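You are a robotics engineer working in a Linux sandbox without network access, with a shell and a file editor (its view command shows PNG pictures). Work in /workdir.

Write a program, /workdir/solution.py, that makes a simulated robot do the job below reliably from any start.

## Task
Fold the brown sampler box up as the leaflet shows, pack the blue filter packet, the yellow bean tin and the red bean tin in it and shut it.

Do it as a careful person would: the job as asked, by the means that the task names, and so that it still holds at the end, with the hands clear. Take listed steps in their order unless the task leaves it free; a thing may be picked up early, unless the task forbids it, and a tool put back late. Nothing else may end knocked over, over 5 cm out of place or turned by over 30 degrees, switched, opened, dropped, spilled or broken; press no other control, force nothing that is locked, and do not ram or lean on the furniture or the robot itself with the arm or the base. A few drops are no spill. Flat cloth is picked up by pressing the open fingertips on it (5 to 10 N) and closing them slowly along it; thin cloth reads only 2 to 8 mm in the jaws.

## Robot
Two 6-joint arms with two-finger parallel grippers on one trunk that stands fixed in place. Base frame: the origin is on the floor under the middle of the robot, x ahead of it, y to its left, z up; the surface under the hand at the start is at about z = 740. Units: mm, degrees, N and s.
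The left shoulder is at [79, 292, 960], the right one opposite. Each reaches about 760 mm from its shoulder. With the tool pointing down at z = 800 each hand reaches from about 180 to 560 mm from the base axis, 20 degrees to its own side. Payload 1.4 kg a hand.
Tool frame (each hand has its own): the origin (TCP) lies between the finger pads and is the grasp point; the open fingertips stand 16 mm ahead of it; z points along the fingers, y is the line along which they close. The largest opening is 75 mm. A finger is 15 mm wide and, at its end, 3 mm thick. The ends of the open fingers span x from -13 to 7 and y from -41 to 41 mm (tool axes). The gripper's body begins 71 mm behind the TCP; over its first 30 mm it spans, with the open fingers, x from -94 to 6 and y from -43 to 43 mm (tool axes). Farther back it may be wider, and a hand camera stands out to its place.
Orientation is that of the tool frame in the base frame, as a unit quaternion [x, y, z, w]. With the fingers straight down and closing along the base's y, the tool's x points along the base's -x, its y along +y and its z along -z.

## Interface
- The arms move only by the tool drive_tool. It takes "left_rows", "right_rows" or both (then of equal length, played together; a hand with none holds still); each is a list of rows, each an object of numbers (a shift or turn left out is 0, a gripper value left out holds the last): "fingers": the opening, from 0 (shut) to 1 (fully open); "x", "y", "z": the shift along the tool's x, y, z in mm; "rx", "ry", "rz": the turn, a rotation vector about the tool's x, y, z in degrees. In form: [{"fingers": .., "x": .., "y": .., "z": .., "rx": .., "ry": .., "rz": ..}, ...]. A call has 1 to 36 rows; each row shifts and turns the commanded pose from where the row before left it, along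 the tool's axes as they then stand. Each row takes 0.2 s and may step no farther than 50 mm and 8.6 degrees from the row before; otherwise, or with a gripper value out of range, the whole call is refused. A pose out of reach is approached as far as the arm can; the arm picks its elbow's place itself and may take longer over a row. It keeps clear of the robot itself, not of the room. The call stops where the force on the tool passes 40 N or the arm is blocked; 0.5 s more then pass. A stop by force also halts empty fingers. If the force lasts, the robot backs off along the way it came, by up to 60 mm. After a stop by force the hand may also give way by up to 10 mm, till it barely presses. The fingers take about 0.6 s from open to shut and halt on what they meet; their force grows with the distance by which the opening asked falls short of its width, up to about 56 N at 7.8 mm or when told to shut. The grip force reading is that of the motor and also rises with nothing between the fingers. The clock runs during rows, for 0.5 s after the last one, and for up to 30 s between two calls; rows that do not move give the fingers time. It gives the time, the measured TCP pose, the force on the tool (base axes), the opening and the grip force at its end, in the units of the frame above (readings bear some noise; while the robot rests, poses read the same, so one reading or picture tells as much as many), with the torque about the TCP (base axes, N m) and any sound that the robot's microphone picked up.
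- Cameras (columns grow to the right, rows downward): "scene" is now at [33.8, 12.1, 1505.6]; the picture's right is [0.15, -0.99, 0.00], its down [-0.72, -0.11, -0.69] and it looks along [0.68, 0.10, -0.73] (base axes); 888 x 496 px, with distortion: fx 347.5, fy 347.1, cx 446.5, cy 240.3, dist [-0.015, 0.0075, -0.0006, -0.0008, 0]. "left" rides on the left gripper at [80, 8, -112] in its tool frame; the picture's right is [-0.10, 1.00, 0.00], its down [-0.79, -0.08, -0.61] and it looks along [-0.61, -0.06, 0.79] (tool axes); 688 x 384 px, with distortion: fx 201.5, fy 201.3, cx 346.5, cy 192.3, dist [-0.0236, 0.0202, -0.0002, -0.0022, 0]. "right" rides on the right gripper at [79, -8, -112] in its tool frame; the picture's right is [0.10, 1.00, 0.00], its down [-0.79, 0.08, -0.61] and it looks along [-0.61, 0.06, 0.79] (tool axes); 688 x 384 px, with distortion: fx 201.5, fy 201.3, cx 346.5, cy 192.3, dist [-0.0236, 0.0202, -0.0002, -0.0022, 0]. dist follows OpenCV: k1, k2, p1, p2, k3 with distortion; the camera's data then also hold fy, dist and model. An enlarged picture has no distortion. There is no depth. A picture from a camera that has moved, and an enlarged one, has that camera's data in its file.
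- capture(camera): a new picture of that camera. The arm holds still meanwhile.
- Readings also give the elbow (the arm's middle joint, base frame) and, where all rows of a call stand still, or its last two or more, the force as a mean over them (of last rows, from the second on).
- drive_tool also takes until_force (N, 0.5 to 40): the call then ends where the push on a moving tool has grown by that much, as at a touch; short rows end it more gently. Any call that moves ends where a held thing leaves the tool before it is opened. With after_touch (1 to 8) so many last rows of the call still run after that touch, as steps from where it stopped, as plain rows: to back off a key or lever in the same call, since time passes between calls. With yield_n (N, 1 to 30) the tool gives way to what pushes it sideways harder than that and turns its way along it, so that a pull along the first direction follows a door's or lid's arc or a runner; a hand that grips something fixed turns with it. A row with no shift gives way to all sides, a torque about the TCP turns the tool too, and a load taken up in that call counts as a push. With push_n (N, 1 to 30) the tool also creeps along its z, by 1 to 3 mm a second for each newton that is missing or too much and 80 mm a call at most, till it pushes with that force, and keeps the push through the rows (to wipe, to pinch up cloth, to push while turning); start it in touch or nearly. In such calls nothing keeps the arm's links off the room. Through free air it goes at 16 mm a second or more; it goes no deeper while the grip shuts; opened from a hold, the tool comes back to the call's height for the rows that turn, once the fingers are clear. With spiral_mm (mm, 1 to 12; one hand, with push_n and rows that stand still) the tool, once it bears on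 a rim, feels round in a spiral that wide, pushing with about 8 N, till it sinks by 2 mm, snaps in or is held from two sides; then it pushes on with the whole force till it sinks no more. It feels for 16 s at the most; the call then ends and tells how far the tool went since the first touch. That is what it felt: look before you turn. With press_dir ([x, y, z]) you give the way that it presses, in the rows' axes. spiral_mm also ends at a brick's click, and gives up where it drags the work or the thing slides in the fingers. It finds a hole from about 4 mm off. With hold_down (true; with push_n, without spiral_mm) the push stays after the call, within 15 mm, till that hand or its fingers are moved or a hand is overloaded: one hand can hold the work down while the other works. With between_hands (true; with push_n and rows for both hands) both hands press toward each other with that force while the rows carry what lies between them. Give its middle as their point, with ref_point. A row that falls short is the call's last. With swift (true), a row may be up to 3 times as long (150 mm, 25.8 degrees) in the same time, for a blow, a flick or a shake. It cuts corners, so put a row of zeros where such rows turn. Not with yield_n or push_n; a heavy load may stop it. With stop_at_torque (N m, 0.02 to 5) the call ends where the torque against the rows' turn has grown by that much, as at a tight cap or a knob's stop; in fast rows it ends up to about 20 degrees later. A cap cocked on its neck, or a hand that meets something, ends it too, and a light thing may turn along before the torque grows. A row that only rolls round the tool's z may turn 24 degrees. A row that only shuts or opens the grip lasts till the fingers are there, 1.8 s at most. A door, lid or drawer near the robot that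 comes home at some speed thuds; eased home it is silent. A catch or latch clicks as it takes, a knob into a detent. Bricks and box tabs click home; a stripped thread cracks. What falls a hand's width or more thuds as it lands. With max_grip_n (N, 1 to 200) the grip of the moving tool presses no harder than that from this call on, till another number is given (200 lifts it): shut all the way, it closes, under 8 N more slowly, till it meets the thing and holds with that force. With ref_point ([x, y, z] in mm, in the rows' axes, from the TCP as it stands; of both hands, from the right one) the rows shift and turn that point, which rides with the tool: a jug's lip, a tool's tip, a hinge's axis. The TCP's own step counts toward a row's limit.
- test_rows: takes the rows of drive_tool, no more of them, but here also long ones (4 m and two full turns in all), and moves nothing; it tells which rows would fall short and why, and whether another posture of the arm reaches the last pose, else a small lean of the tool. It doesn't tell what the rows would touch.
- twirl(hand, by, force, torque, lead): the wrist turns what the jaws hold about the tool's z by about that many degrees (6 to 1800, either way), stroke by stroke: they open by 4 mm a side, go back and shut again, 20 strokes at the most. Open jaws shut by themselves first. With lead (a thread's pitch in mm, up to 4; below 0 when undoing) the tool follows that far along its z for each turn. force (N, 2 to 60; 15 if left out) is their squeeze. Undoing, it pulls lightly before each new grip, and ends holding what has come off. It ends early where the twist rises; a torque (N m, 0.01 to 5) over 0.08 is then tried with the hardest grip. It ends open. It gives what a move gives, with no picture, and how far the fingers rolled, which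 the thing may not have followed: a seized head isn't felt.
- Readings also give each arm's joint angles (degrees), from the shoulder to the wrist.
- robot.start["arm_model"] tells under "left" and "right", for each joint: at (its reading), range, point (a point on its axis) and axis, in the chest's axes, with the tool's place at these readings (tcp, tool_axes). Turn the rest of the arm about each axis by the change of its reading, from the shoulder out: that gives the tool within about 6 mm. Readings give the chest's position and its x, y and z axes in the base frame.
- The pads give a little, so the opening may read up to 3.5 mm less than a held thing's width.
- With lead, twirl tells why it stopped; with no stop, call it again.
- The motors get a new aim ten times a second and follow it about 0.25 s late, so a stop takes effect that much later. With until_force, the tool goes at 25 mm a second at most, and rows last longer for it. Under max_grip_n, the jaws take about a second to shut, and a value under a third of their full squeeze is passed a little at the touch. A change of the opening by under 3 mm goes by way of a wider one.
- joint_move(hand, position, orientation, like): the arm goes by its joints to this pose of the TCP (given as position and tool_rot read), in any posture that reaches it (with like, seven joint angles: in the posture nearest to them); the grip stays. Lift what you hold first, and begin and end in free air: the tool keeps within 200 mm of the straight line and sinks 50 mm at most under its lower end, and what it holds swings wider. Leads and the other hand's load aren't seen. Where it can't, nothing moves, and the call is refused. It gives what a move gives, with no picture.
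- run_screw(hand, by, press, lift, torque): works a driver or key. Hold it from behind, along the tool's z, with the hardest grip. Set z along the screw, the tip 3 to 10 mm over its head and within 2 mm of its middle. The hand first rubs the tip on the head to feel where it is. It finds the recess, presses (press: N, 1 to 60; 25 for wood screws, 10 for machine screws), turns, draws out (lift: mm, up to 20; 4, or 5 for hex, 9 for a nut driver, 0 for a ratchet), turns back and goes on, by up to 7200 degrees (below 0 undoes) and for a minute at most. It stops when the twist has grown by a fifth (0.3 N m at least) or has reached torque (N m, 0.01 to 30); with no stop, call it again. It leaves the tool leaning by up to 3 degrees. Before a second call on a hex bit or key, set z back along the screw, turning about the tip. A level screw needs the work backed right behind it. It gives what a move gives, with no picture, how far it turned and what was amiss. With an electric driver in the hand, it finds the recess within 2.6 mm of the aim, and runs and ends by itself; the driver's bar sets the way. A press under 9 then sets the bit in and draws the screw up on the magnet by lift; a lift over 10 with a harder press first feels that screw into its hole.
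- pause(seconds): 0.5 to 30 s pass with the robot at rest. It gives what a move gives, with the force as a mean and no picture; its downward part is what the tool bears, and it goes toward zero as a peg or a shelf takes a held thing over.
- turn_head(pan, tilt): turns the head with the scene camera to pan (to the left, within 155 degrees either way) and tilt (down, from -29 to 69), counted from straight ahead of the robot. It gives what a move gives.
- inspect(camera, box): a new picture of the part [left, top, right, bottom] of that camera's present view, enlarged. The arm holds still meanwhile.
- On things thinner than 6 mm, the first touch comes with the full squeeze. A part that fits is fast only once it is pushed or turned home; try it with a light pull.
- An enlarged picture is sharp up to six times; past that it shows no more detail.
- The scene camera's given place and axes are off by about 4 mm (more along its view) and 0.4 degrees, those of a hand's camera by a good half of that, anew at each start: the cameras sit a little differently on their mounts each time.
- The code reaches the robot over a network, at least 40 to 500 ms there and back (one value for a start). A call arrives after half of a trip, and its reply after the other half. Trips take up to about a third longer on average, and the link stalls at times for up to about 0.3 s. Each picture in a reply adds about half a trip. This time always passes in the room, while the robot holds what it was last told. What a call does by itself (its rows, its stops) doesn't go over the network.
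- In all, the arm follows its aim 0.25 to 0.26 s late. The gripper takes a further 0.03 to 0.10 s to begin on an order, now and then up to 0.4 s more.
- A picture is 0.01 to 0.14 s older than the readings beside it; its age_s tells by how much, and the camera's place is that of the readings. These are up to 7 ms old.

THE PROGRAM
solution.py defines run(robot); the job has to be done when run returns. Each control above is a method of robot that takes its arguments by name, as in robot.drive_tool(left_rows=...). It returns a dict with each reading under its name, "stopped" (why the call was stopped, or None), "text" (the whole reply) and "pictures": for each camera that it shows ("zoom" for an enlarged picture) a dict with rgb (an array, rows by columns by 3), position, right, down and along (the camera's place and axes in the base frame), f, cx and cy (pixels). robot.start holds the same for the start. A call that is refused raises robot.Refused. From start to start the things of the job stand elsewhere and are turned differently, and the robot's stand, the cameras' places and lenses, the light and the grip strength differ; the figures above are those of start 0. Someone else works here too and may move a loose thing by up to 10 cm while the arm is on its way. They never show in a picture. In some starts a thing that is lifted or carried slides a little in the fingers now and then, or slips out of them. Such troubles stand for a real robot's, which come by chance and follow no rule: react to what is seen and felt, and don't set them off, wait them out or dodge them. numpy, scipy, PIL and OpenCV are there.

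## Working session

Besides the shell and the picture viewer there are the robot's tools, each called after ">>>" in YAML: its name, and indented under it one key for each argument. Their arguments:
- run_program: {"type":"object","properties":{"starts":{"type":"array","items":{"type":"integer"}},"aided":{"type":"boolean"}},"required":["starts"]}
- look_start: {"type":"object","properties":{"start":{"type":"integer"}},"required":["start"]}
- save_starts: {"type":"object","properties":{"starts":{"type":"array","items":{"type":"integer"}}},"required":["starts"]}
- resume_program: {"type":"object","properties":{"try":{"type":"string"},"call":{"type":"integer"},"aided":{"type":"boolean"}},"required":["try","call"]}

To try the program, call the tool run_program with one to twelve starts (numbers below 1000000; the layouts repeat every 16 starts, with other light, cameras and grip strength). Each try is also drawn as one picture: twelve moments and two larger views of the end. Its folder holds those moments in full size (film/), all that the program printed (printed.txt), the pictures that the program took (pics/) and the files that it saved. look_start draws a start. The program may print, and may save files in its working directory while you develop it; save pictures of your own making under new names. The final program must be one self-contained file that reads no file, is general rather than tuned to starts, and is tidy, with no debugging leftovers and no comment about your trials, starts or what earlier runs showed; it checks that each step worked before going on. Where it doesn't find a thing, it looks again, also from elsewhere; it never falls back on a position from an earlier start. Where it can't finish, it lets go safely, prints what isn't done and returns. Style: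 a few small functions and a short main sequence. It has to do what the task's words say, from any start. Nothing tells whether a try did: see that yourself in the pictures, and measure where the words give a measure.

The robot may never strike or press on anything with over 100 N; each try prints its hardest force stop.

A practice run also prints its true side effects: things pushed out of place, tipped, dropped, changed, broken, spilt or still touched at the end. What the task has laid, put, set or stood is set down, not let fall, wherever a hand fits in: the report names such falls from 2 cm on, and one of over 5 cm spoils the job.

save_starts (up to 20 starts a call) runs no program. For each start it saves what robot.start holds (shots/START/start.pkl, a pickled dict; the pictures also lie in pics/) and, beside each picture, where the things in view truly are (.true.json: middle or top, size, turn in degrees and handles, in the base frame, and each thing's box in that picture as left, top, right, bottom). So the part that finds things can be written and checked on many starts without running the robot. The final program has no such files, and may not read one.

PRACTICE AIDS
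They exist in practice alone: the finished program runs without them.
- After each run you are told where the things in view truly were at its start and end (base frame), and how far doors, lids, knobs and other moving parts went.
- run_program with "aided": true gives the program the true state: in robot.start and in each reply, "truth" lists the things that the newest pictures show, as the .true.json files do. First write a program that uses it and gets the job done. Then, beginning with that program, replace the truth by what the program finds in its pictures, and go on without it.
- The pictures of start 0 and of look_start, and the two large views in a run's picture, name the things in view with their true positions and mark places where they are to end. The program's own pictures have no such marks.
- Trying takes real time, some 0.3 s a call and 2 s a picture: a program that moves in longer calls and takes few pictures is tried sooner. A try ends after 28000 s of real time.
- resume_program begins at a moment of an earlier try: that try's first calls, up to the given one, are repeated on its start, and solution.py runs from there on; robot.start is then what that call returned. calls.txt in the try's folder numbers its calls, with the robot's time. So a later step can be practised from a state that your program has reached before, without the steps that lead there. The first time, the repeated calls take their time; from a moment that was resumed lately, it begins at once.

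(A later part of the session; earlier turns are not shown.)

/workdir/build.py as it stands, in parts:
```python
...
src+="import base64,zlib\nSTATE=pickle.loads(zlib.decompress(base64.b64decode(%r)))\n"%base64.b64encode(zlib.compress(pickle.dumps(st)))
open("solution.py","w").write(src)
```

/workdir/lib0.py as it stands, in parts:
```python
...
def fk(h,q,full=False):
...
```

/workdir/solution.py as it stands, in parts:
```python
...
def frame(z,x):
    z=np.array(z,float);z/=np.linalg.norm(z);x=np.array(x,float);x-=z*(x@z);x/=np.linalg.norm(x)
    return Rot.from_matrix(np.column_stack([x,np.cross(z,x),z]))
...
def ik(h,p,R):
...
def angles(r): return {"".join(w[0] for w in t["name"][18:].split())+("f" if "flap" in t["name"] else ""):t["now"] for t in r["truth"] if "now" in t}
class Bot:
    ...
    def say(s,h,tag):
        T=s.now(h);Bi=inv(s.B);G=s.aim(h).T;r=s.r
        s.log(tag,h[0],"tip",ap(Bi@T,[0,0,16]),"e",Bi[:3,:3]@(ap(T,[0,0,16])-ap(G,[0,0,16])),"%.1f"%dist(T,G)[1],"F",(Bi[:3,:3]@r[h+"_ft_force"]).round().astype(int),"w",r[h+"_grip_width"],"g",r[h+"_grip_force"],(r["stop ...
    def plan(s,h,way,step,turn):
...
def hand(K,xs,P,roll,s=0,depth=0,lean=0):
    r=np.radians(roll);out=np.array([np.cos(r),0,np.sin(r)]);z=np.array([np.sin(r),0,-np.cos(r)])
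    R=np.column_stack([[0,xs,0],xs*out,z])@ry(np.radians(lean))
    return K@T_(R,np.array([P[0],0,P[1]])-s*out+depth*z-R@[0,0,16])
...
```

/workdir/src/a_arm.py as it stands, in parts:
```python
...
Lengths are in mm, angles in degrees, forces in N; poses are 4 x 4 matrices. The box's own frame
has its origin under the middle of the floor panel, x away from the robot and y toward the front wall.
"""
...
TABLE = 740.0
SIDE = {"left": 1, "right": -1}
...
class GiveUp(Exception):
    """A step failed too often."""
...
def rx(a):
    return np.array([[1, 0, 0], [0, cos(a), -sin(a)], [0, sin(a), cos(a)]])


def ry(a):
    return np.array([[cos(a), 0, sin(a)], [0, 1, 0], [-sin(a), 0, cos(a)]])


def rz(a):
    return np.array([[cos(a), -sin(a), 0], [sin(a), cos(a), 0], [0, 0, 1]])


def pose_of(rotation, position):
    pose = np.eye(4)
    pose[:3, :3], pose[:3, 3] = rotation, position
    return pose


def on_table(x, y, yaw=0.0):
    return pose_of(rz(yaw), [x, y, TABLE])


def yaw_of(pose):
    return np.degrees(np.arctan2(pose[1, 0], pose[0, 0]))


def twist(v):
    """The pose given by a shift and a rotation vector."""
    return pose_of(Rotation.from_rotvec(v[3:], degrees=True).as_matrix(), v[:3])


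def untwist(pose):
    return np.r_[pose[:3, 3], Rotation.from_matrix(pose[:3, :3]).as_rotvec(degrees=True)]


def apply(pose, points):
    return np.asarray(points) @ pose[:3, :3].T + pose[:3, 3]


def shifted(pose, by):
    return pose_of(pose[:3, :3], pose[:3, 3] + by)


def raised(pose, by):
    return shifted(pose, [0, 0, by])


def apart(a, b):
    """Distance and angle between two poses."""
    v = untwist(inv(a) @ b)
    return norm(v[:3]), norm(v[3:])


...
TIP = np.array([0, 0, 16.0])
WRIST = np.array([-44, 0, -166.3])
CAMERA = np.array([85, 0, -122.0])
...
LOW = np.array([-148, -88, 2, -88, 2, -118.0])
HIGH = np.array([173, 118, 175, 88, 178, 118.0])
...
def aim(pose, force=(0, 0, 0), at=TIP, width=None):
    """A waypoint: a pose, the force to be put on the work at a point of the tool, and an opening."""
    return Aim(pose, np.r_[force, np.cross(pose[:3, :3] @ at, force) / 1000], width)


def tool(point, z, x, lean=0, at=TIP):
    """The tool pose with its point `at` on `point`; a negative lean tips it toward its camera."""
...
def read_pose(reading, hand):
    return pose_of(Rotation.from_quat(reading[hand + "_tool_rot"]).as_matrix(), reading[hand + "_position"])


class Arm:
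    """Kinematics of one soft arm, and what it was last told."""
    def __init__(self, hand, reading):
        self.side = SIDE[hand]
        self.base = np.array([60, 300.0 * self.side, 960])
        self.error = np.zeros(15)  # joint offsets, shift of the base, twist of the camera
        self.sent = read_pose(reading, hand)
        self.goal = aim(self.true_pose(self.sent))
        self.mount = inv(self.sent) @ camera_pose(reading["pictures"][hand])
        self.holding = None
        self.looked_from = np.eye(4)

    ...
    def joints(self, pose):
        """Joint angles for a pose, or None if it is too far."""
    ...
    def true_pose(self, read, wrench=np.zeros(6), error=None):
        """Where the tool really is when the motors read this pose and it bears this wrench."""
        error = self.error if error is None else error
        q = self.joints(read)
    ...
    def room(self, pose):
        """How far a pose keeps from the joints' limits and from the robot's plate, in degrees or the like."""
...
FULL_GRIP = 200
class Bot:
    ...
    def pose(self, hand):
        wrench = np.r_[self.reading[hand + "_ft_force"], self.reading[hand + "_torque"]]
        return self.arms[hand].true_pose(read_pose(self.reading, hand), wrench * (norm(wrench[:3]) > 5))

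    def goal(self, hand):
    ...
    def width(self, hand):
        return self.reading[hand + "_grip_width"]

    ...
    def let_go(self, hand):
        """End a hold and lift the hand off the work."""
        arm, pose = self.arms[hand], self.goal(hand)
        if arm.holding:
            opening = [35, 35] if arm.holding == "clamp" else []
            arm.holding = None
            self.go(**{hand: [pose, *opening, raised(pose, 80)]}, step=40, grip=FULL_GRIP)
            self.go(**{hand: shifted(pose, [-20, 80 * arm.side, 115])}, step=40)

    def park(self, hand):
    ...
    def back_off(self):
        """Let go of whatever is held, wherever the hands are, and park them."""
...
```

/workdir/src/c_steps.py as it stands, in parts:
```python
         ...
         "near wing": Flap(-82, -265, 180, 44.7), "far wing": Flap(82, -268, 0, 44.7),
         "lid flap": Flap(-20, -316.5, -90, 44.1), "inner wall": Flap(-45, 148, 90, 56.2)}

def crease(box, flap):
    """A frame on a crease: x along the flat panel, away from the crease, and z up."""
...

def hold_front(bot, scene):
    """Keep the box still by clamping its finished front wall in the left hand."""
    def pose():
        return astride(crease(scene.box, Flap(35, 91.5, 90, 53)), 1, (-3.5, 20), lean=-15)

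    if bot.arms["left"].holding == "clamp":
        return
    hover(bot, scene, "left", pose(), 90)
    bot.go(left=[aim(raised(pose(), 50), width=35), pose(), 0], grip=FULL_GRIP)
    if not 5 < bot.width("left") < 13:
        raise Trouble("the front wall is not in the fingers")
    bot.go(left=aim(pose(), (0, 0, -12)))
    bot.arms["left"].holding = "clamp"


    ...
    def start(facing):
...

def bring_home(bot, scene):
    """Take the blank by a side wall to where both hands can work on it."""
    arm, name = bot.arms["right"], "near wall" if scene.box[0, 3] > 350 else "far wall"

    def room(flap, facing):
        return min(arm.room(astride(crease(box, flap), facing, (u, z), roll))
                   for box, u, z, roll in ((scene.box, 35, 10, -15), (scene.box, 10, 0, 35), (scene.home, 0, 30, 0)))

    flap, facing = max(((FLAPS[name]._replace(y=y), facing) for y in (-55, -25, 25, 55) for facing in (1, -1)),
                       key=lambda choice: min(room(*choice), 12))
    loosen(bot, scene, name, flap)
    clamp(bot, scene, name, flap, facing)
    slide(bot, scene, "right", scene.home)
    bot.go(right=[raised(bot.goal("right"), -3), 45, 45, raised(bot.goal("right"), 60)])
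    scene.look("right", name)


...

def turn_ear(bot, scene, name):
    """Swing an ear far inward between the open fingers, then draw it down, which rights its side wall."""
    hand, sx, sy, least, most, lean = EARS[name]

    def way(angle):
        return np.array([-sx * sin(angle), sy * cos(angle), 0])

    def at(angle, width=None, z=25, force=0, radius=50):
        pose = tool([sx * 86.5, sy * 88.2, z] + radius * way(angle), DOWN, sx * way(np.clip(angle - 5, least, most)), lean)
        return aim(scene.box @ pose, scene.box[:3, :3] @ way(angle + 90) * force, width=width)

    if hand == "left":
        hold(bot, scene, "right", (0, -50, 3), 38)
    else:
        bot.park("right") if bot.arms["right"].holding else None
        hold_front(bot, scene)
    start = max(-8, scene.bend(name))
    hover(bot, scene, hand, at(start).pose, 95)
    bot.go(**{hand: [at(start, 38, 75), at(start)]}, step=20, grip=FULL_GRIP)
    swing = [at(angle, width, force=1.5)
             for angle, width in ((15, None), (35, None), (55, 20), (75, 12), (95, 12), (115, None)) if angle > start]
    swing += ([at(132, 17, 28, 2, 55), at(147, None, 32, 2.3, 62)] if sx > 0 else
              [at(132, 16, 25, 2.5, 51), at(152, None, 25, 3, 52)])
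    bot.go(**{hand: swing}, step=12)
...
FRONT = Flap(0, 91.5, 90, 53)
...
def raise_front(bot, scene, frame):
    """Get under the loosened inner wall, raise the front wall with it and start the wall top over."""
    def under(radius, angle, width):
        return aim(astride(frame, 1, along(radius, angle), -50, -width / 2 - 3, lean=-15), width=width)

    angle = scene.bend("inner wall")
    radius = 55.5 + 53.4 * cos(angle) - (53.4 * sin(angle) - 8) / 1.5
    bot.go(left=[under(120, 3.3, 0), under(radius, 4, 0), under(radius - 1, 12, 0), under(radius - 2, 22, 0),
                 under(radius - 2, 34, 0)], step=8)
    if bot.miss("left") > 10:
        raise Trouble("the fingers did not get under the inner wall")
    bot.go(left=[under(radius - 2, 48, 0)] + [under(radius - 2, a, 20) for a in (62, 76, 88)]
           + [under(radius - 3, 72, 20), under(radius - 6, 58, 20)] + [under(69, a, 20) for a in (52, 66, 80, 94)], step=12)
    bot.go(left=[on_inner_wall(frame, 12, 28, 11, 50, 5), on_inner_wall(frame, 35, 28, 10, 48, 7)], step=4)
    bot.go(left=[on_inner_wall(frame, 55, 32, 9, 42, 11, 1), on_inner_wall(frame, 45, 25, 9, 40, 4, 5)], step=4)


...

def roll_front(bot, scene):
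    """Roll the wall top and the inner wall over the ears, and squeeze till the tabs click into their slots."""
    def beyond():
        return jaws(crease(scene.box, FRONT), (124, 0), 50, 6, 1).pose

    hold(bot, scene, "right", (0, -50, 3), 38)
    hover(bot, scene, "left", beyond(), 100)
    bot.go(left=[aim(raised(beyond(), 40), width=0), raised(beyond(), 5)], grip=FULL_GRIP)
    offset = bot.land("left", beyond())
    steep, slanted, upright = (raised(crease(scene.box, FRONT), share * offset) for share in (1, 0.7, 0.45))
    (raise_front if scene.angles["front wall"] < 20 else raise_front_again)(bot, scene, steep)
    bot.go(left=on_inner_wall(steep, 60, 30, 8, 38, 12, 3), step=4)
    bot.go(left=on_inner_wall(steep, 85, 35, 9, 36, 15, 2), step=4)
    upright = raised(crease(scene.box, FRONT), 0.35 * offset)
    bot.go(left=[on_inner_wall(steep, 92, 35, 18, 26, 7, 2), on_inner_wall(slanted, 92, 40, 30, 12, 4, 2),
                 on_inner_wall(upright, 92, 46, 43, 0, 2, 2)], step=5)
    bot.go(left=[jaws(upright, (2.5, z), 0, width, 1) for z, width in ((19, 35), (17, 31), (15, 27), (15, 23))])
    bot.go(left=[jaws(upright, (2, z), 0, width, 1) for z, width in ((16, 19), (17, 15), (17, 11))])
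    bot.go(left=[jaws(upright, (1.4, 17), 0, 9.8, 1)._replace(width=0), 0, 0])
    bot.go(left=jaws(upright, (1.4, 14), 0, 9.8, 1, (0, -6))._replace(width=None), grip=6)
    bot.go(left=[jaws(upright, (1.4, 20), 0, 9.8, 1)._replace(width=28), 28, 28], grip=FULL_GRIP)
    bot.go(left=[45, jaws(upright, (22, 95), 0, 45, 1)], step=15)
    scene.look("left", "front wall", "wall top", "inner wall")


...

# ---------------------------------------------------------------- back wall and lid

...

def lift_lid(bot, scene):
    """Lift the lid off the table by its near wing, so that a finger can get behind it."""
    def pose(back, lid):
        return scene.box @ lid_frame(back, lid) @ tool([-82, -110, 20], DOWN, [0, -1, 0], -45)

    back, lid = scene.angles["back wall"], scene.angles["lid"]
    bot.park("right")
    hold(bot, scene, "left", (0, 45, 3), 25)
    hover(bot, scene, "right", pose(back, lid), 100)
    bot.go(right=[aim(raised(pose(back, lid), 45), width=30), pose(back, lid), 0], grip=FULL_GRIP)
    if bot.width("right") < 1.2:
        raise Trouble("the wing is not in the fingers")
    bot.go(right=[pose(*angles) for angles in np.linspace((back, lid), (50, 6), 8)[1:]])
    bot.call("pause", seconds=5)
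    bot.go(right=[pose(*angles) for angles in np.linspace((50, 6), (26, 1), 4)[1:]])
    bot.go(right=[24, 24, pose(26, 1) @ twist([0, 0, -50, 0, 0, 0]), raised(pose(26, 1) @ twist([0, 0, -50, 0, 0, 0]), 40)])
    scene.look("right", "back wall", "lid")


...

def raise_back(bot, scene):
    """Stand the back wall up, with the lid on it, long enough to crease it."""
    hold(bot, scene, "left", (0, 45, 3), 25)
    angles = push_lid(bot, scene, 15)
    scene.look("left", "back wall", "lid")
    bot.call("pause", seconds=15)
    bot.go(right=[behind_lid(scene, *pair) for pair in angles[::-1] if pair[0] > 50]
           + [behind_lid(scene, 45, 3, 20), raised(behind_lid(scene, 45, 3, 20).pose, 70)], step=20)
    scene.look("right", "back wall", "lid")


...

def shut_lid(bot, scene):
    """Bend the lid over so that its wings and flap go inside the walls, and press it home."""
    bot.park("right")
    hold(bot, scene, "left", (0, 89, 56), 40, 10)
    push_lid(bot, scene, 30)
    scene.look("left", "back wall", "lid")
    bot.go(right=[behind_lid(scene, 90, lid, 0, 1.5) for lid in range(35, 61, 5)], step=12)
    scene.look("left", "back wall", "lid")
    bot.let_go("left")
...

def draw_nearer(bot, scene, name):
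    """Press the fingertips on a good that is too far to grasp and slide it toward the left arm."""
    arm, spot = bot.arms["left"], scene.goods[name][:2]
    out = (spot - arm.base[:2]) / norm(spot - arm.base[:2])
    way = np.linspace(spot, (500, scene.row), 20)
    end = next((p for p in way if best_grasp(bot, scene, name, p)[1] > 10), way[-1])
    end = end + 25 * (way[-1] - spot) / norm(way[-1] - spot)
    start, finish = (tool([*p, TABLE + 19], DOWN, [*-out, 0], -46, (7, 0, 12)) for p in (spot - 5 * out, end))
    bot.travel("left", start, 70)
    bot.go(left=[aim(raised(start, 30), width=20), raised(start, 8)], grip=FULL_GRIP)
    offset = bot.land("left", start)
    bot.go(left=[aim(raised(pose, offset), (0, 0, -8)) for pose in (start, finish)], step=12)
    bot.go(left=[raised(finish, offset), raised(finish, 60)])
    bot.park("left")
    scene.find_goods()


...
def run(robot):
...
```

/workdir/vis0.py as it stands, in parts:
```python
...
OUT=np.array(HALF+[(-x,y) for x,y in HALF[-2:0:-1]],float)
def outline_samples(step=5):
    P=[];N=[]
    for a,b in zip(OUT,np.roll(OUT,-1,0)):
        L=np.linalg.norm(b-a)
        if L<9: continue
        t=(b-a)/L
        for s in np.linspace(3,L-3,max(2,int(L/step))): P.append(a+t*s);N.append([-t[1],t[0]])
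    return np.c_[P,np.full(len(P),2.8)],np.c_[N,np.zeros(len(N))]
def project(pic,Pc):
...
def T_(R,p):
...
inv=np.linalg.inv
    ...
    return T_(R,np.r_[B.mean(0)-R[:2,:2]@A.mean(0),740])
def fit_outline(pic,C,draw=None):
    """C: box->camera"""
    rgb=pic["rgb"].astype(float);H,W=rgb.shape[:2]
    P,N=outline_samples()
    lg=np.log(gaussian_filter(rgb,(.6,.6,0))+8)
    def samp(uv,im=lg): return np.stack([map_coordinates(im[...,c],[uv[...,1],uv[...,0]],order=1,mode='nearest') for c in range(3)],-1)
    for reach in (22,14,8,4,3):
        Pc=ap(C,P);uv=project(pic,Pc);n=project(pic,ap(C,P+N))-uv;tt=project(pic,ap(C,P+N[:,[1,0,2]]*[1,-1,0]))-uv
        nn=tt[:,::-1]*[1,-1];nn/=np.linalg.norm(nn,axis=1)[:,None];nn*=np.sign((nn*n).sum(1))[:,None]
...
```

```bash
cd /workdir; grep "TRY clamp" runs/050_start6/log.txt; python3 - <<'E'
s=open('src/c_steps.py').read()
s=s.replace('''        bot.park("right") if bot.arms["right"].holding else None
''','')
s=s.replace('''for share in (1, 0.7, 0.45))''','''for share in (1, 0.7, 0.35))''').replace('''    upright = raised(crease(scene.box, FRONT), 0.35 * offset)
''','')
open('src/c_steps.py','w').write(s)
s=open('src/a_arm.py').read()
s=s.replace('''            self.go(**{hand: [pose, *opening, raised(pose, 80)]}, step=40, grip=FULL_GRIP)
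            self.go(**{hand: shifted(pose, [-20, 80 * arm.side, 115])}, step=40)
''','''            self.go(**{hand: [pose, *opening, raised(pose, 80), shifted(pose, [-20, 80 * arm.side, 115])]},
                    step=40, grip=FULL_GRIP)
''')
open('src/a_arm.py','w').write(s)
E
cat > src/b_truth.py <<'E'
CARD = 2.8
import pickle, sys, time
from scipy.ndimage import map_coordinates, gaussian_filter
np.set_printoptions(precision=1, suppress=True, linewidth=200)
NAMES={"right side":"near wall","left side":"far wall","right front ear":"near front ear","left front ear":"far front ear","right back ear":"near back ear","left back ear":"far back ear","right lid wing":"near wing","left lid wing":"far wing"}
HINGES=list(NAMES.values())+["front wall","wall top","inner wall","back wall","lid","lid flap"]
SHORT=dict(zip(HINGES,"nw fw nfe ffe nbe fbe nwi fwi F T I B L flap".split()))
PIV={"back wall":(0,-91.5),"front wall":(0,91.5),"far wall":(86.5,0),"near wall":(-86.5,0),"lid":(0,-144.5),"near wing":(-82,-231.4),"far wing":(82,-231.4),"lid flap":(0,-316.5)}
def camera_pose(pic):
    u,_,v=np.linalg.svd(np.column_stack([pic["right"],pic["down"],pic["along"]]));return pose_of(u@v,pic["position"])
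HALF=[(0,201.4),(30,201.4),(31.5,204.2),(63,204.2),(64.7,201.4),(81,201.4),(83.5,144.5),(87.6,144.5),(89.8,147.3),(128,147.3),(137.7,127.5),(137.7,88.2),(139.4,88.2),(139.4,-88.2),(137.7,-88.2),(137.7,-127.5),(128,-147.3),(89.8,-147.3),(86.5,-144.6),(82.7,-144.6),(82.7,-150.6),(91,-152.3),(99.7,-158),(108.7,-168),(117.7,-182),(126.7,-199.6),(126.7,-292),(82.7,-309.3),(82.7,-316.5),(77,-316.5),(65.5,-360.6),(0,-360.6)]
OUT=np.array(HALF+[(-x,y) for x,y in HALF[-2:0:-1]],float)
ap=apply
#OLDVIS
LAY={(498,-94):(0,305,450,720),(494,-131):(1,305,340,740),(390,-216):(2,205,340,575),(377,-251):(3,200,393,572),(453,-129):(4,295,445,610),(375,-151):(5,245,390,630),(429,-128):(6,215,350,570),(452,-92):(8,305,445,700),(370,-31):(9,190,510,575),(314,-264):(10,190,295,515),(508,17):(11,295,505,620),(425,-200):(12,295,345,645),(422,-241):(13,245,342,595),(427,-142):(14,245,350,640),(455,-279):(15,308,345,700)}
def true_state(truth,angles):
    A=[];B=[];goods={}
    for t in truth:
        n=t["name"][18:];n=NAMES.get(n,n)
        if "now" in t: angles[n]=t["now"]
        if t["name"].endswith(("tin","packet")) and "centre" in t and not t["name"].startswith("goal"): goods[t["name"]]=np.r_[t["centre"][:2],t["yaw"]]
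    for t in truth:
        n=t["name"][18:];n=NAMES.get(n,n)
        if t["name"]=="brown sampler box": A.append((0,0));B.append(t["centre"][:2])
        elif n in PIV and (n.endswith("wall") or abs(angles["back wall"])+abs(angles["lid"])<5): A.append(PIV[n]);B.append(t["pivot"][:2])
    if len(set(A))<3: return None,goods
    A=np.array(A,float);B=np.array(B,float);a=A-A.mean(0);b=B-B.mean(0)
    psi=np.degrees(np.arctan2((a[:,0]*b[:,1]-a[:,1]*b[:,0]).sum(),(a*b).sum()))
    return on_table(*(B.mean(0)-rz(psi)[:2,:2]@A.mean(0)),psi),goods
class Scene:
    def __init__(s,bot):
        s.bot=bot;bot.scene=s;s.box=np.eye(4);s.angles=dict.fromkeys(HINGES,0.);s.goods={};s.rec=[]
        rest={h:tool([250,480*SIDE[h],TABLE+250],[0,0,-1],[-1,0,0]) for h in SIDE}
        s.take(bot.robot.start["truth"]);bot.go(**rest,step=40)
        bot.call("turn_head",pan=0.,tilt=62.)
        s.find_goods();s.whole=s.pic;s.take(s.shoot("scene",True))
        s.layout,s.near,left,s.far=min(LAY.items(),key=lambda kv:norm(np.array(kv[0])-s.box[:2,3]))[1]
        x=min(385,s.far-160);s.home=on_table(max(s.near+102,x),-95);s.second_home=on_table(max(s.near+120,x),35);s.row=min(275,left-45)
        s.variant=[(96,172,5,10),(80,165,5,0),(70,150,13,0)][[0,1,0,2,0,1,0,0,2,0,1,0,1,0,2,1][s.layout]]
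        log("LAYOUT",s.layout,s.variant,s.box[:2,3],yaw_of(s.box))
        for h in SIDE: s.calibrate(h);bot.go(**{h:rest[h]},step=40)
    def bend(s,name): return s.angles[name]+(s.angles["wall top"] if name=="inner wall" else 0)
    def take(s,truth):
        box,goods=true_state(truth,s.angles);s.goods.update(goods)
        if box is not None: s.box=box
    def shoot(s,cam,zoom=False,tag=""):
        if zoom:
            c=project(s.whole,apply(inv(camera_pose(s.whole))@s.box,[0,-70,20]));w=760/norm(apply(s.box,[0,-70,20])-s.whole["position"])*s.whole["f"]
            l,t=np.clip(c[0]-w/2,0,888-w),np.clip(c[1]-w*.28,0,496-w*.56)
            r=s.bot.call("inspect",camera=cam,box=[int(l),int(t),int(l+w),int(t+w*.56)])
        else: r=s.bot.call("capture",camera=cam)
        s.pic=r["pictures"]["zoom" if zoom else cam];a=s.bot.arms.get(cam)
        s.rec.append(dict(n=s.bot.n,cam=cam,zoom=zoom,tag=tag,pic={k:v for k,v in s.pic.items() if k!="rgb"},truth=r["truth"],box=s.box.copy(),angles=dict(s.angles),
            arms={h:dict(error=a.error.copy(),mount=a.mount,reading={k:v for k,v in s.bot.reading.items() if k.startswith(h)},goal=a.goal.pose) for h,a in s.bot.arms.items()}))
        pickle.dump(s.rec,open("rec.pkl","wb"));return r["truth"]
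    def look(s,hand,*names):
        old=s.box;tag=(sys._getframe(1).f_code.co_name,names)
        s.take(s.shoot(hand,tag=tag)+(s.shoot("scene",True,tag) if names else []));s.bot.arms[hand].looked_from=s.bot.goal(hand)
        log("  SEE",hand[0]," ".join("%s=%.0f"%(SHORT[k],v) for k,v in s.angles.items() if abs(v)>1),"| %s %.0f moved %s"%(s.box[:2,3],yaw_of(s.box),untwist(inv(old)@s.box)[[0,1,5]]))
    def look_again(s):
        s.find_goods();s.look("right","all")
    def find_goods(s): s.take(s.shoot("scene",tag="goods"));log("  GOODS",s.goods)
    def look_at_good(s,name): s.take(s.shoot("left",tag=name));log("  GOOD",name,s.goods[name])
    def floor_under(s,name): return CARD*(abs(apply(inv(s.box),[*s.goods[name][:2],TABLE])[:2]).max()<90)
    def calibrate(s,hand):
        bot=s.bot;arm=bot.arms[hand];rng=np.random.default_rng(1);views=[];c=(s.box[:3,3]+s.home[:3,3])/2
        for _ in range(600):
            p=c+[rng.uniform(-130,30),rng.uniform(-100,100)+(70 if hand=="left" else -50),rng.uniform(70,170)]
            d=p-arm.base;R=rz(np.degrees(np.arctan2(d[1],d[0])))@ry(rng.uniform(-40,10))@rx(rng.uniform(-45,45))@ry(180)@rz(rng.uniform(-100,100))
            T=pose_of(R,p)
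            if arm.room(T)<10 or max(apply(T,WRIST)[0],apply(T,CAMERA)[0])>s.far-110 or apart(T,arm.sent)[1]>110: continue
            bot.go(**{hand:aim(T,width=0 if len(views)%4 else 75)},step=40)
            if MOCK: break
            s.take(s.shoot(hand,tag="cal"));pic=s.pic;read=camera_pose(pic)@inv(arm.mount)
            C,k,e,cov=fit_outline(pic,inv(arm.true_pose(read)@twist(arm.error[9:])@arm.mount)@s.box)
            if k<80: log("  few",k);continue
            views.append((read,s.box@inv(C)@inv(arm.mount)))
            def res(x):
                return np.r_[np.ravel([untwist(inv(seen)@arm.true_pose(r,error=x)@twist(x[9:]))*[1,1,1,5,5,5]/.8 for r,seen in views]),x/np.r_[1,1.5,1.5,3,2,2,15,15,15,2.3,2.3,2.3,.25,.25,.25]]
            if len(views) in (1,3,12): arm.error=least_squares(res,arm.error,loss="soft_l1",f_scale=2,max_nfev=8).x
            if len(views)==12: log("CAL",hand,arm.error,np.sqrt((res(arm.error)[:-15].reshape(-1,6)**2).mean(0))*.8);break
E
cat > src/z_debug.py <<'E'
MOCK=False
LOG=open("log.txt","w");T0=time.time();BOT=[None]
def log(*a): print(BOT[0].n if BOT[0] else 0,*a,file=LOG,flush=True)
PlainBot=Bot
class Bot(PlainBot):
    def __init__(s,robot): s.n=0;BOT[0]=s;s.scene=None;super().__init__(robot)
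    def call(s,control,**kw):
        try: r=super().call(control,**kw)
        except Trouble as e: log("  REFUSED",str(e)[:150]);raise
        s.n+=1
        odd=[l[:230] for l in r["text"].split("\n") if l.startswith(("heard","stop","left hand","right hand"))] if control in("drive_tool","joint_move","pause") else []
        if odd: log("  TEXT",odd)
        return r
    def go(s,*a,**kw):
        f=sys._getframe(1);f=f.f_back if f.f_code.co_name in("land","lift","travel") else f
        try: super().go(*a,**kw)
        finally:
            for h in SIDE:
                if h in kw:
                    Bi=inv(s.scene.box) if s.scene else np.eye(4);T=s.pose(h);G=s.goal(h);r=s.reading
                    log("   .%s:%d"%(f.f_code.co_name,f.f_lineno-f.f_code.co_firstlineno),h[0],"tip",apply(Bi@T,TIP),"e",Bi[:3,:3]@(apply(T,TIP)-apply(G,TIP)),"%.1f"%apart(T,G)[1],"F",(Bi[:3,:3]@r[h+"_ft_force"]).round().astype(int),"w",r[h+"_grip_width"],"g",r[h+"_grip_force"])
def repeat(bot, scene, what, done, action, tries=4):
    for i in range(tries):
        if done(): return
        log("STEP",what,i,"t %.0f real %.0f cpu %.0f"%(bot.reading["t"],time.time()-T0,time.process_time()))
        try: action()
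        except Trouble as e:
            log("TROUBLE",str(e)[:150]);bot.back_off();scene.look_again()
    if not done(): log("GIVEUP",what);raise GiveUp(what)
E
cat > mk.py <<'E'
import sys,re
old=open("vis0.py").read()
def fn(n): return re.search(r"^def %s\(.*?(?=^\S|\Z)"%n,old,re.S|re.M)[0]
src="".join(open("src/"+f+".py").read()+"\n" for f in sys.argv[1:])
src=src.replace("#OLDVIS\n",fn("outline_samples")+fn("project")+fn("fit_outline")+"\n")
open("solution.py","w").write(src)
E
cat > mock.py <<'E'
import sys,pickle,os,json,glob,numpy as np
os.makedirs("tmp/mock",exist_ok=True);src=open("solution.py").read();os.chdir("tmp/mock")
S=type(sys)("s");exec(compile(src,"solution.py","exec"),S.__dict__);S.MOCK=True
globals().update({k:v for k,v in S.__dict__.items() if not k.startswith("__")})
def stack(): 
    f=sys._getframe();o=[]
    while f: o.append(f);f=f.f_back
    return o
class Robot:
    class Refused(Exception): pass
    def __init__(s,n):
        s.start=pickle.load(open(f"../../shots/{n}/start.pkl","rb"));s.T={h:read_pose(s.start,h) for h in SIDE};s.t=0;s.w={h:75 for h in SIDE};s.worst={}
        s.start["truth"]=[t for f in glob.glob(f"../../shots/{n}/pics/*.true.json") for t in (lambda d:d if isinstance(d,list) else d["things"])(json.load(open(f)))]
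    def reply(s,dt):
        s.t+=dt;r=dict(t=s.t,stopped=None,text="",truth=[],pictures={k:s.start["pictures"].get(k,s.start["pictures"]["scene"]) for k in("left","right","scene","zoom")})
        names=[f.f_code.co_name for f in stack()]
        for h,T in s.T.items():
            w=s.w[h]
            if w<3: w=53 if "pick" in names or "put" in names else 8.5 if "hold_front" in names else 2.5
            r.update({h+"_position":T[:3,3],h+"_tool_rot":Rotation.from_matrix(T[:3,:3]).as_quat(),h+"_ft_force":np.array([0,0,5.1*("land" in names)]),h+"_torque":np.zeros(3),h+"_grip_width":w,h+"_grip_force":0})
        return r
    def note(s,hands):
        fr=[f for f in stack() if f.f_code.co_name=="bend" or f.f_code.co_name=="step"]
        who=next(f.f_code.co_name for f in stack()[3:] if f.f_code.co_name not in("call","go","land","lift","travel","hover"))
        key=((fr[0].f_locals.get("what") if fr else ""),who);b=S.BOT[0]
        d=norm(apply(s.T["left"],WRIST)-apply(s.T["right"],WRIST));o=s.worst.setdefault(key,[999,99,0,0,999])
        o[0]=min(o[0],d)
        for h in hands:
            q=b.arms[h].joints(s.T[h]);m=np.minimum(q-LOW,HIGH-q)
            if m.min()<o[1]: o[1]=m.min();o[2]=m.argmin()+1
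            o[4]=min(o[4],apply(s.T[h],WRIST)[0]-30,apply(s.T[h],CAMERA)[0]-13)
        o[3]=max(o[3],TIPPED[0]);TIPPED[0]=0
    def drive_tool(s,max_grip_n=None,**kw):
        for i in range(len(list(kw.values())[0])):
            for k,rows in kw.items():
                r=rows[i];h=k[:-5];v=np.array([r[c] for c in("x","y","z","rx","ry","rz")]);assert norm(v[:3])<=50 and norm(v[3:])<=8.6 and len(rows)<=36
                s.T[h]=s.T[h]@twist(v);s.w[h]=r.get("fingers",s.w[h]/75)*75
            s.note([k[:-5] for k in kw])
        return s.reply(.2*len(rows)+.8)
    def joint_move(s,hand,position,orientation,like): s.T[hand]=pose_of(Rotation.from_quat(orientation).as_matrix(),position);s.note([hand]);return s.reply(2)
    def pause(s,seconds): return s.reply(seconds)
    def capture(s,**k): return s.reply(.3)
    inspect=turn_head=capture
TIPPED=[0];wr=S.Arm.within_reach
def within(s,p): o=wr(s,p);TIPPED[0]=max(TIPPED[0],apart(o,p)[1]*(apply(p,TIP)[2]<800 or "lid" in str([f.f_code.co_name for f in stack()[:8]]))*(sys._getframe(1).f_code.co_name=="command"));return o
S.Arm.within_reach=within
def look(s,hand,*names):
    f=sys._getframe(1).f_code.co_name;a=s.angles;s.bot.arms[hand].looked_from=s.bot.goal(hand)
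    if f=="pinch": a[names[0]]+=13
    if f=="bring_home": a[names[0]]=44
    if f=="fold": a[names[0]]=100 if "flap" in names[0] else 88
    if f=="turn_ear": a[names[0]]=88
    if f=="roll_front": a.update({"front wall":90,"wall top":81,"inner wall":98} if a["front wall"]>20 else {"front wall":51,"wall top":36,"inner wall":65})
    if f=="lift_lid": a["back wall"]=24
    if f=="raise_back": a["back wall"]=50;a["lid flap"]=85
    if f=="shut_lid" and hand=="right": a["back wall"]=a["lid"]=90
def find_goods(s):
    s.pic=s.bot.robot.start["pictures"]["scene"];f=sys._getframe(1)
    if f.f_code.co_name=="draw_nearer": s.goods[f.f_locals["name"]][:2]=f.f_locals["end"];print("  drew",f.f_locals["name"],f.f_locals["spot"],f.f_locals["end"])
S.Scene.look=look;S.Scene.find_goods=find_goods;S.Scene.look_at_good=lambda s,n:None;S.Scene.shoot=lambda *a,**k:[]
for n in sys.argv[1:]:
    r=Robot(n);print("START",n);S.run(r);print("  t %.0f calls %d"%(r.t,S.BOT[0].n))
    for k,o in r.worst.items():
        if o[0]<150 or o[1]<3 or o[3]>4 or o[4]<165: print("  ",k,"wrists %.0f joint %.0f (J%d) tipped %.0f minx %.0f"%tuple(o))
E
python3 mk.py a_arm b_truth c_steps z_debug; time python3 mock.py 6 10 11; grep -c . tmp/mock/log.txt; grep TROUBLE tmp/mock/log.txt
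```

```text
69 TRY clamp rs 1
115 TRY clamp ls 1
279 TRY clamp rlw 1
325 TRY clamp llw 1
378 TRY clamp lff -1
START 6
  drew red bean tin [591.8 160.4] [591.8 160.4]
  drew blue filter packet [558.3 159.9] [558.3 159.9]
  t 794 calls 370
   ('', '__init__') wrists 355 joint 6 (J4) tipped 0 minx 152
   ('', 'calibrate') wrists 511 joint 9 (J4) tipped 0 minx 162
   ('setting the yellow bean tin aside', 'put') wrists 631 joint 18 (J3) tipped 0 minx 148
   ('setting the red bean tin aside', 'park') wrists 722 joint 6 (J4) tipped 0 minx 152
   ('setting the blue filter packet aside', 'park') wrists 725 joint 6 (J4) tipped 0 minx 152
   ('placing the blank', 'park') wrists 779 joint 6 (J4) tipped 0 minx 152
   ('folding the far wall', 'park') wrists 604 joint 6 (J4) tipped 0 minx 152
   ('', 'park') wrists 634 joint 6 (J4) tipped 0 minx 152
   ('moving the tray', 'park') wrists 205 joint 6 (J4) tipped 0 minx 152
   ('folding the near wing', 'park') wrists 629 joint 6 (J4) tipped 0 minx 152
   ('folding the far wing', 'park') wrists 770 joint 6 (J4) tipped 0 minx 152
   ('folding the far wing', 'clamp') wrists 713 joint 3 (J4) tipped 0 minx 438
   ('folding the lid flap', 'park') wrists 792 joint 6 (J4) tipped 0 minx 152
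   ('lifting the lid', 'park') wrists 266 joint 6 (J4) tipped 0 minx 152
   ('packing the blue filter packet', 'park') wrists 653 joint 6 (J4) tipped 0 minx 152
START 10
  t 760 calls 355
   ('', '__init__') wrists 397 joint 6 (J4) tipped 0 minx 152
   ('', 'calibrate') wrists 491 joint 8 (J4) tipped 0 minx 157
   ('setting the yellow bean tin aside', 'put') wrists 651 joint 19 (J3) tipped 0 minx 147
   ('placing the blank', 'park') wrists 755 joint 6 (J4) tipped 0 minx 152
   ('folding the far wall', 'park') wrists 605 joint 6 (J4) tipped 0 minx 152
   ('folding the far wall', 'clamp') wrists 645 joint 3 (J4) tipped 0 minx 412
   ('', 'park') wrists 626 joint 6 (J4) tipped 0 minx 152
   ('folding the near back ear', 'turn_ear') wrists 164 joint 19 (J6) tipped 0 minx 162
   ('moving the tray', 'park') wrists 204 joint 6 (J4) tipped 0 minx 152
   ('folding the near wing', 'park') wrists 624 joint 6 (J4) tipped 0 minx 152
   ('folding the far wing', 'park') wrists 770 joint 6 (J4) tipped 0 minx 152
   ('folding the lid flap', 'park') wrists 786 joint 6 (J4) tipped 0 minx 152
   ('lifting the lid', 'park') wrists 265 joint 6 (J4) tipped 0 minx 152
   ('packing the blue filter packet', 'park') wrists 650 joint 6 (J4) tipped 0 minx 152
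START 11
  drew red bean tin [605.7 281.6] [605.7 281.6]
  drew blue filter packet [552.7 255.1] [552.7 255.1]
  t 748 calls 344
   ('', '__init__') wrists 367 joint 6 (J4) tipped 0 minx 152
   ('', 'calibrate') wrists 683 joint 9 (J4) tipped 0 minx 164
   ('setting the red bean tin aside', 'park') wrists 810 joint 6 (J4) tipped 0 minx 152
   ('setting the blue filter packet aside', 'park') wrists 785 joint 6 (J4) tipped 0 minx 152
   ('placing the blank', 'pinch') wrists 492 joint 3 (J4) tipped 10 minx 352
   ('placing the blank', 'clamp') wrists 489 joint 1 (J6) tipped 0 minx 323
   ('placing the blank', 'slide') wrists 600 joint 1 (J6) tipped 0 minx 281
   ('folding the far wall', 'park') wrists 604 joint 6 (J4) tipped 0 minx 152
   ('', 'park') wrists 637 joint 6 (J4) tipped 0 minx 152
   ('moving the tray', 'park') wrists 205 joint 6 (J4) tipped 0 minx 152
   ('folding the near wing', 'park') wrists 635 joint 6 (J4) tipped 0 minx 152
   ('folding the far wing', 'park') wrists 771 joint 6 (J4) tipped 0 minx 152
   ('folding the far wing', 'clamp') wrists 721 joint 2 (J4) tipped 3 minx 468
   ('folding the lid flap', 'park') wrists 799 joint 6 (J4) tipped 0 minx 152
   ('lifting the lid', 'park') wrists 266 joint 6 (J4) tipped 0 minx 152
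   ('packing the blue filter packet', 'park') wrists 658 joint 6 (J4) tipped 0 minx 152
974
real	0m25.878s
user	0m24.585s
sys	0m0.384s
```

```bash
cd /workdir; grep -E "^(29[0-9]|30[01]|33[3-9]|34[0-7]) " runs/050_start6/log.txt | cut -c1-260; ls runs/*/probe.pkl; grep -n "meet" runs/050_start6/log.txt | cut -c1-60
```

```text
294 hold l tip [  42.9 -167.6    3. ] e [-2.1  3.1 -0.1] 1.0 F [-1  5 26] w 0.0 g 39.7 
296 over r tip [ -39.6 -265.4    7.6] e [-0.8 -0.4  0.7] 0.2 F [-2  0  7] w 28.3 g 0.3 
297    SEE  iw=97.6 lbe=89.0 lfe=89.6 llw=1.4 ls=91.4 rbe=84.8 rlw=163.7 rs=91.3 | [-0.1 -1.   2. ] -0 0
299    SEE  iw=97.6 lbe=89.0 lfe=89.6 llw=1.4 ls=91.4 rbe=84.8 rlw=85.6 rs=91.3 | [-0.1 -1.   2. ] -0 0
301 MARK rlw t 564 real 1033
301 TRY pinch llw
333    SEE  lbe=89.0 lfe=89.6 llw=87.0 ls=91.4 rbe=84.5 rlw=85.2 rs=91.3 | [-2.  1.  4.] 0 2
333 HOLD left 57
339 hold l tip [ -35.6 -170.9    6.2] e [-0.6 -0.2 -0.3] 0.6 F [ 0  0 24] w 0.0 g 40.5 
341    TEXT ['right hand out of reach, approached as far as the arm can: row 4 (row 4: the arm would meet the other arm; short by 4.0 mm and 0.0 degrees)']
341 over! r tip [  58.  -268.    29.9] e [0. 0. 0.] 0.0 F [7 0 2] w 28.6 g 2.0 
342    SEE  iw=97.6 lbe=88.9 llw=105.7 ls=91.3 rbe=84.5 rfe=89.6 rlw=85.2 rs=91.3 | [ 1. -1.  2.] -1 0
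343    TEXT ['right hand out of reach, approached as far as the arm can: row 1 (row 1: the arm would meet the other arm; short by 16.0 mm and 1.0 degrees)']
343 ! r tip [  57.5 -267.8   29.7] e [0. 0. 0.] 0.0 F [5 0 3] w 28.6 g 1.6 
344    SEE  iw=97.6 lbe=88.9 llw=105.9 ls=91.3 rbe=84.5 rfe=89.6 rlw=85.2 rs=91.3 | [ 1. -1.  2.] -1 0
345    TEXT ['left hand out of reach, approached as far as the arm can: row 1 (row 1: the arm would meet the other arm; short by 14.0 mm and 3.0 degrees)']
345 ! l tip [ -34.2 -170.2    5.2] e [0. 0. 0.] 0.0 F [-1  1 23] w 0.0 g 40.2 
346    TEXT ['left hand out of reach, approached as far as the arm can: row 1 (row 1: the arm would meet the other arm; short by 36.0 mm and 1.0 degrees)']
346 ! l tip [ -34.2 -170.7    5.7] e [0. 0. 0.] 0.0 F [-1 -1 23] w 0.0 g 40.3 
347 MARK llw t 635 real 1165
347 TRY pinch lff
runs/031_start6/probe.pkl
110:234    TEXT ['right hand out of reach, approached as far
144:289    TEXT ['left hand out of reach, approached as far 
168:341    TEXT ['right hand out of reach, approached as far
171:343    TEXT ['right hand out of reach, approached as far
174:345    TEXT ['left hand out of reach, approached as far 
176:346    TEXT ['left hand out of reach, approached as far 
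```

```bash
cd /workdir; cat > tmp/probe2.py <<'E'
import sys;sys.path.insert(0,'.')
from lib0 import *
import re
D=pickle.load(open('runs/031_start6/probe.pkl','rb'))
print(D[0][2][:500])
def pts(h,q):
    P,A=fk(h,q,True);p,R=fk(h,q);t=lambda v:p+R@v
    return dict(el=P[2],j4=P[3],wr=P[4],body=t([-44,0,-86]),cam=t([80,8*SIDE[h],-112]),tip=t([0,0,0]),fo=(P[2]+P[3])/2)
rows=[]
for qr,Q,t in D:
    m=[int(x) for x in re.findall(r"row (\d+)[^;\n]*?other arm",t)]
    first=min(m) if m else None
    R=pts("right",qr)
    for i,q in enumerate(Q):
        if first is not None and i+1>first: break
        L=pts("left",q);rows.append((first==i+1 and i>0,first==i+1,{(a,b):np.linalg.norm(L[a]-R[b]) for a in L for b in R}))
free=[d for h,f,d in rows if not f];hit=[d for h,f,d in rows if h]
print(len(free),len(hit))
mins={k:min(d[k] for d in free) for k in free[0]}
for k,v in mins.items():
    n=sum(d[k]<v+3 for d in hit)
    if v<200: print(k,"min free %.0f"%v,"hits near",n)
E
python3 tmp/probe2.py
```

```text
every row is in reach
3454 140
('el', 'j4') min free 187 hits near 1
('j4', 'el') min free 159 hits near 2
('j4', 'j4') min free 123 hits near 8
('j4', 'wr') min free 136 hits near 9
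('j4', 'body') min free 137 hits near 1
('j4', 'cam') min free 120 hits near 3
('j4', 'fo') min free 71 hits near 2
('wr', 'j4') min free 114 hits near 5
('wr', 'wr') min free 123 hits near 15
('wr', 'body') min free 105 hits near 8
('wr', 'cam') min free 71 hits near 1
('wr', 'tip') min free 150 hits near 4
('wr', 'fo') min free 115 hits near 2
('body', 'j4') min free 120 hits near 6
('body', 'wr') min free 88 hits near 7
('body', 'body') min free 44 hits near 1
('body', 'cam') min free 23 hits near 0
('body', 'tip') min free 76 hits near 3
('body', 'fo') min free 156 hits near 1
('cam', 'el') min free 186 hits near 0
('cam', 'j4') min free 73 hits near 2
('cam', 'wr') min free 50 hits near 2
('cam', 'body') min free 39 hits near 4
('cam', 'cam') min free 18 hits near 0
('cam', 'tip') min free 89 hits near 2
('cam', 'fo') min free 118 hits near 0
('tip', 'j4') min free 162 hits near 1
('tip', 'wr') min free 99 hits near 2
('tip', 'body') min free 26 hits near 1
('tip', 'cam') min free 21 hits near 1
('tip', 'tip') min free 10 hits near 1
('tip', 'fo') min free 192 hits near 0
('fo', 'j4') min free 98 hits near 1
('fo', 'wr') min free 137 hits near 1
('fo', 'body') min free 198 hits near 1
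('fo', 'cam') min free 169 hits near 1
('fo', 'fo') min free 188 hits near 2
```

```bash
cd /workdir; cat >> tmp/probe2.py <<'E'
st=pickle.load(open('runs/050_start6/states.pkl','rb'))
print(list(st))
for l in open('runs/050_start6/log.txt'):
    if l.split()[0] in("234","235","288","289","290","348","349","350","351"): print(l[:230].rstrip())
from vis0 import *
x=st['llw']['x'];B=st['moved']['B']
def tool(tip,z,xx,at=(0,0,16)):
    R=frame(z,xx).as_matrix();return T_(R,np.asarray(tip,float)-R@at)
TL=B@tool([-35,-165,3],[0,-np.sin(.61),-np.cos(.61)],[0,1,0],(7,0,16))
for xs in (1,-1):
    TR=B@tool([58,-268,30],[0,0,-1],[0,xs,0])
    L=pts("left",ik("left",TL[:3,3],TL[:3,:3]));R=pts("right",ik("right",TR[:3,3],TR[:3,:3]))
    print(xs,sorted((round(np.linalg.norm(L[a]-R[b])),a,b) for a in L for b in R)[:14])
print(open('runs/050_start6/solution.py').read().count('def fold'))
import json
for n in (391,393): 
    try: print(json.load(open(f'runs/050_start6/pics/{n}_zoom.json')))
    except: pass
E
python3 tmp/probe2.py | tail -20; ls runs/050_start6/pics | grep png | tr '\n' ' '
```

```text
('tip', 'wr') min free 99 hits near 2
('tip', 'body') min free 26 hits near 1
('tip', 'cam') min free 21 hits near 1
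('tip', 'tip') min free 10 hits near 1
('tip', 'fo') min free 192 hits near 0
('fo', 'j4') min free 98 hits near 1
('fo', 'wr') min free 137 hits near 1
('fo', 'body') min free 198 hits near 1
('fo', 'cam') min free 169 hits near 1
('fo', 'fo') min free 188 hits near 2
['rs', 'ls', 'iw', 'held', 'ears', 'front', 'back', 'moved', 'rlw', 'llw', 'lff']
234    TEXT ['right hand out of reach, approached as far as the arm can: row 2 (row 2: the arm would meet the other arm; short by 13.0 mm and 1.0 degrees)']
234    LEFT stopped in row 3 (right hand): the held thing left the tool;
289    TEXT ['left hand out of reach, approached as far as the arm can: row 4 (row 4: the arm would meet the other arm; short by 26.0 mm and 0.0 degrees)']
289 ! l tip [  35.8 -122.6   85. ] e [0. 0. 0.] 0.0 F [-4  4  0] w 0.0 g 40.1
1 [(103, 'body', 'cam'), (123, 'wr', 'cam'), (144, 'tip', 'tip'), (164, 'tip', 'cam'), (167, 'body', 'tip'), (180, 'j4', 'cam'), (189, 'body', 'body'), (197, 'cam', 'cam'), (209, 'tip', 'body'), (211, 'body', 'wr'), (231, 'wr', 'wr'), (233, 'wr', 'tip'), (235, 'wr', 'body'), (252, 'cam', 'tip')]
-1 [(121, 'body', 'body'), (144, 'tip', 'tip'), (154, 'body', 'wr'), (156, 'wr', 'wr'), (158, 'tip', 'body'), (161, 'wr', 'body'), (167, 'body', 'tip'), (185, 'wr', 'j4'), (192, 'j4', 'wr'), (194, 'j4', 'j4'), (205, 'j4', 'fo'), (208, 'body', 'j4'), (220, 'cam', 'body'), (221, 'j4', 'body')]
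1
{'position': [429.7, -165.1, 898.7], 'right': [0.9913, 0.1309, -0.0163], 'down': [0.1126, -0.7756, 0.6212], 'along': [0.0687, -0.6176, -0.7835], 'f': 316.1, 'cx': 343.8, 'cy': 193.0, 'age_s': 0.1}
{'position': [429.6, -165.1, 898.7], 'right': [0.9913, 0.1309, -0.0165], 'down': [0.1127, -0.7756, 0.6211], 'along': [0.0685, -0.6176, -0.7835], 'f': 316.1, 'cx': 343.8, 'cy': 193.0, 'age_s': 0.075}
076_zoom.png 089_zoom.png 099_zoom.png 114_zoom.png 130_zoom.png 144_zoom.png 152_zoom.png 165_zoom.png 178_zoom.png 188_zoom.png 199_zoom.png 211_zoom.png 217_zoom.png 219_zoom.png 224_zoom.png 230_zoom.png 232_zoom.png 242_zoom.png 244_zoom.png 246_zoom.png 248_zoom.png 250_zoom.png 252_zoom.png 254_zoom.png 257_zoom.png 260_zoom.png 262_zoom.png 264_zoom.png 266_zoom.png 273_zoom.png 280_zoom.png 282_zoom.png 288_zoom.png 294_zoom.png 296_zoom.png 301_zoom.png 314_zoom.png 324_zoom.png 333_zoom.png 343_zoom.png 345_zoom.png 360_zoom.png 373_zoom.png 381_zoom.png 391_zoom.png 393_zoom.png 407_zoom.png 418_zoom.png 428_zoom.png 436_zoom.png 448_zoom.png 451_zoom.png 
```

```bash
cd /workdir; sed -i '/^st=pickle/,$d' tmp/probe2.py; cat >> tmp/probe2.py <<'E'
print("----")
for d in hit:
    if min(d[a,b] for a in("wr","j4","fo") for b in("wr","j4","fo"))>152: print(" ".join("%s-%s %.0f"%(*k,v) for k,v in sorted(d.items(),key=lambda kv:kv[1])[:5]))
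for k in (("wr","cam"),("cam","wr"),("body","cam"),("cam","body"),("wr","body"),("body","wr"),("wr","wr")):
    print(k,np.sort([d[k] for d in free])[[0,1,2,4,8,16,32]])
E
python3 tmp/probe2.py | sed -n '/----/,$p' | cut -c1-120 | tail -42
```

```text
----
cam-wr 76 cam-body 96 tip-body 100 tip-tip 118 cam-j4 119
tip-body 98 tip-tip 135 tip-wr 138 cam-body 147 cam-wr 155
tip-body 150 body-body 151 body-wr 152 tip-tip 181 body-j4 186
body-body 115 tip-tip 149 body-wr 156 wr-body 160 tip-body 160
body-wr 159 wr-j4 159 body-j4 167 tip-body 182 wr-wr 186
tip-body 100 body-wr 111 body-j4 127 tip-wr 131 body-body 144
tip-body 117 body-wr 140 body-body 142 tip-tip 160 tip-wr 164
tip-body 85 tip-wr 132 tip-tip 140 body-wr 141 body-body 147
cam-j4 127 cam-wr 127 tip-body 129 tip-wr 148 wr-j4 154
tip-body 109 body-wr 122 tip-wr 131 body-j4 132 body-body 158
tip-body 66 tip-wr 118 tip-tip 125 body-wr 135 body-body 138
tip-body 132 body-wr 144 body-body 162 tip-wr 163 body-j4 165
cam-wr 88 tip-body 91 cam-body 110 tip-tip 122 cam-j4 124
body-cam 78 wr-cam 86 tip-tip 97 body-tip 134 j4-cam 139
tip-body 117 tip-wr 137 body-wr 144 body-j4 153 tip-tip 172
tip-body 73 tip-tip 112 tip-wr 125 cam-body 126 cam-wr 126
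body-body 71 body-tip 75 tip-tip 90 wr-body 107 tip-body 139
tip-body 42 tip-wr 105 tip-tip 105 body-body 110 body-wr 111
cam-wr 68 cam-j4 70 tip-body 89 cam-body 116 tip-tip 131
cam-wr 76 tip-body 89 cam-j4 96 tip-tip 107 cam-body 107
tip-tip 69 cam-cam 72 tip-body 85 body-body 125 tip-cam 126
cam-cam 68 tip-tip 80 tip-body 81 body-body 130 body-wr 134
cam-cam 55 tip-tip 59 tip-body 79 body-body 116 body-wr 126
cam-wr 48 cam-body 87 cam-j4 95 cam-cam 110 tip-tip 125
tip-body 105 tip-tip 129 body-wr 143 tip-wr 143 cam-cam 144
body-cam 75 wr-cam 78 j4-cam 134 body-tip 160 tip-cam 163
tip-tip 23 body-body 88 body-tip 88 body-cam 106 wr-cam 108
('wr', 'cam') [ 70.9  76.6  83.2  85.8  93.5  98.4 103.2]
('cam', 'wr') [50.2 56.9 58.1 63.3 68.3 74.8 86.6]
('body', 'cam') [23.3 23.5 27.6 34.3 40.3 46.2 59.9]
('cam', 'body') [38.8 39.  39.7 42.6 48.3 55.5 71.8]
('wr', 'body') [105.2 105.3 108.1 110.9 114.  119.4 126.7]
('body', 'wr') [ 88.4  94.2  94.6  96.2 101.  105.7 112.8]
('wr', 'wr') [123.1 123.2 124.  125.7 129.2 131.2 135.6]
```

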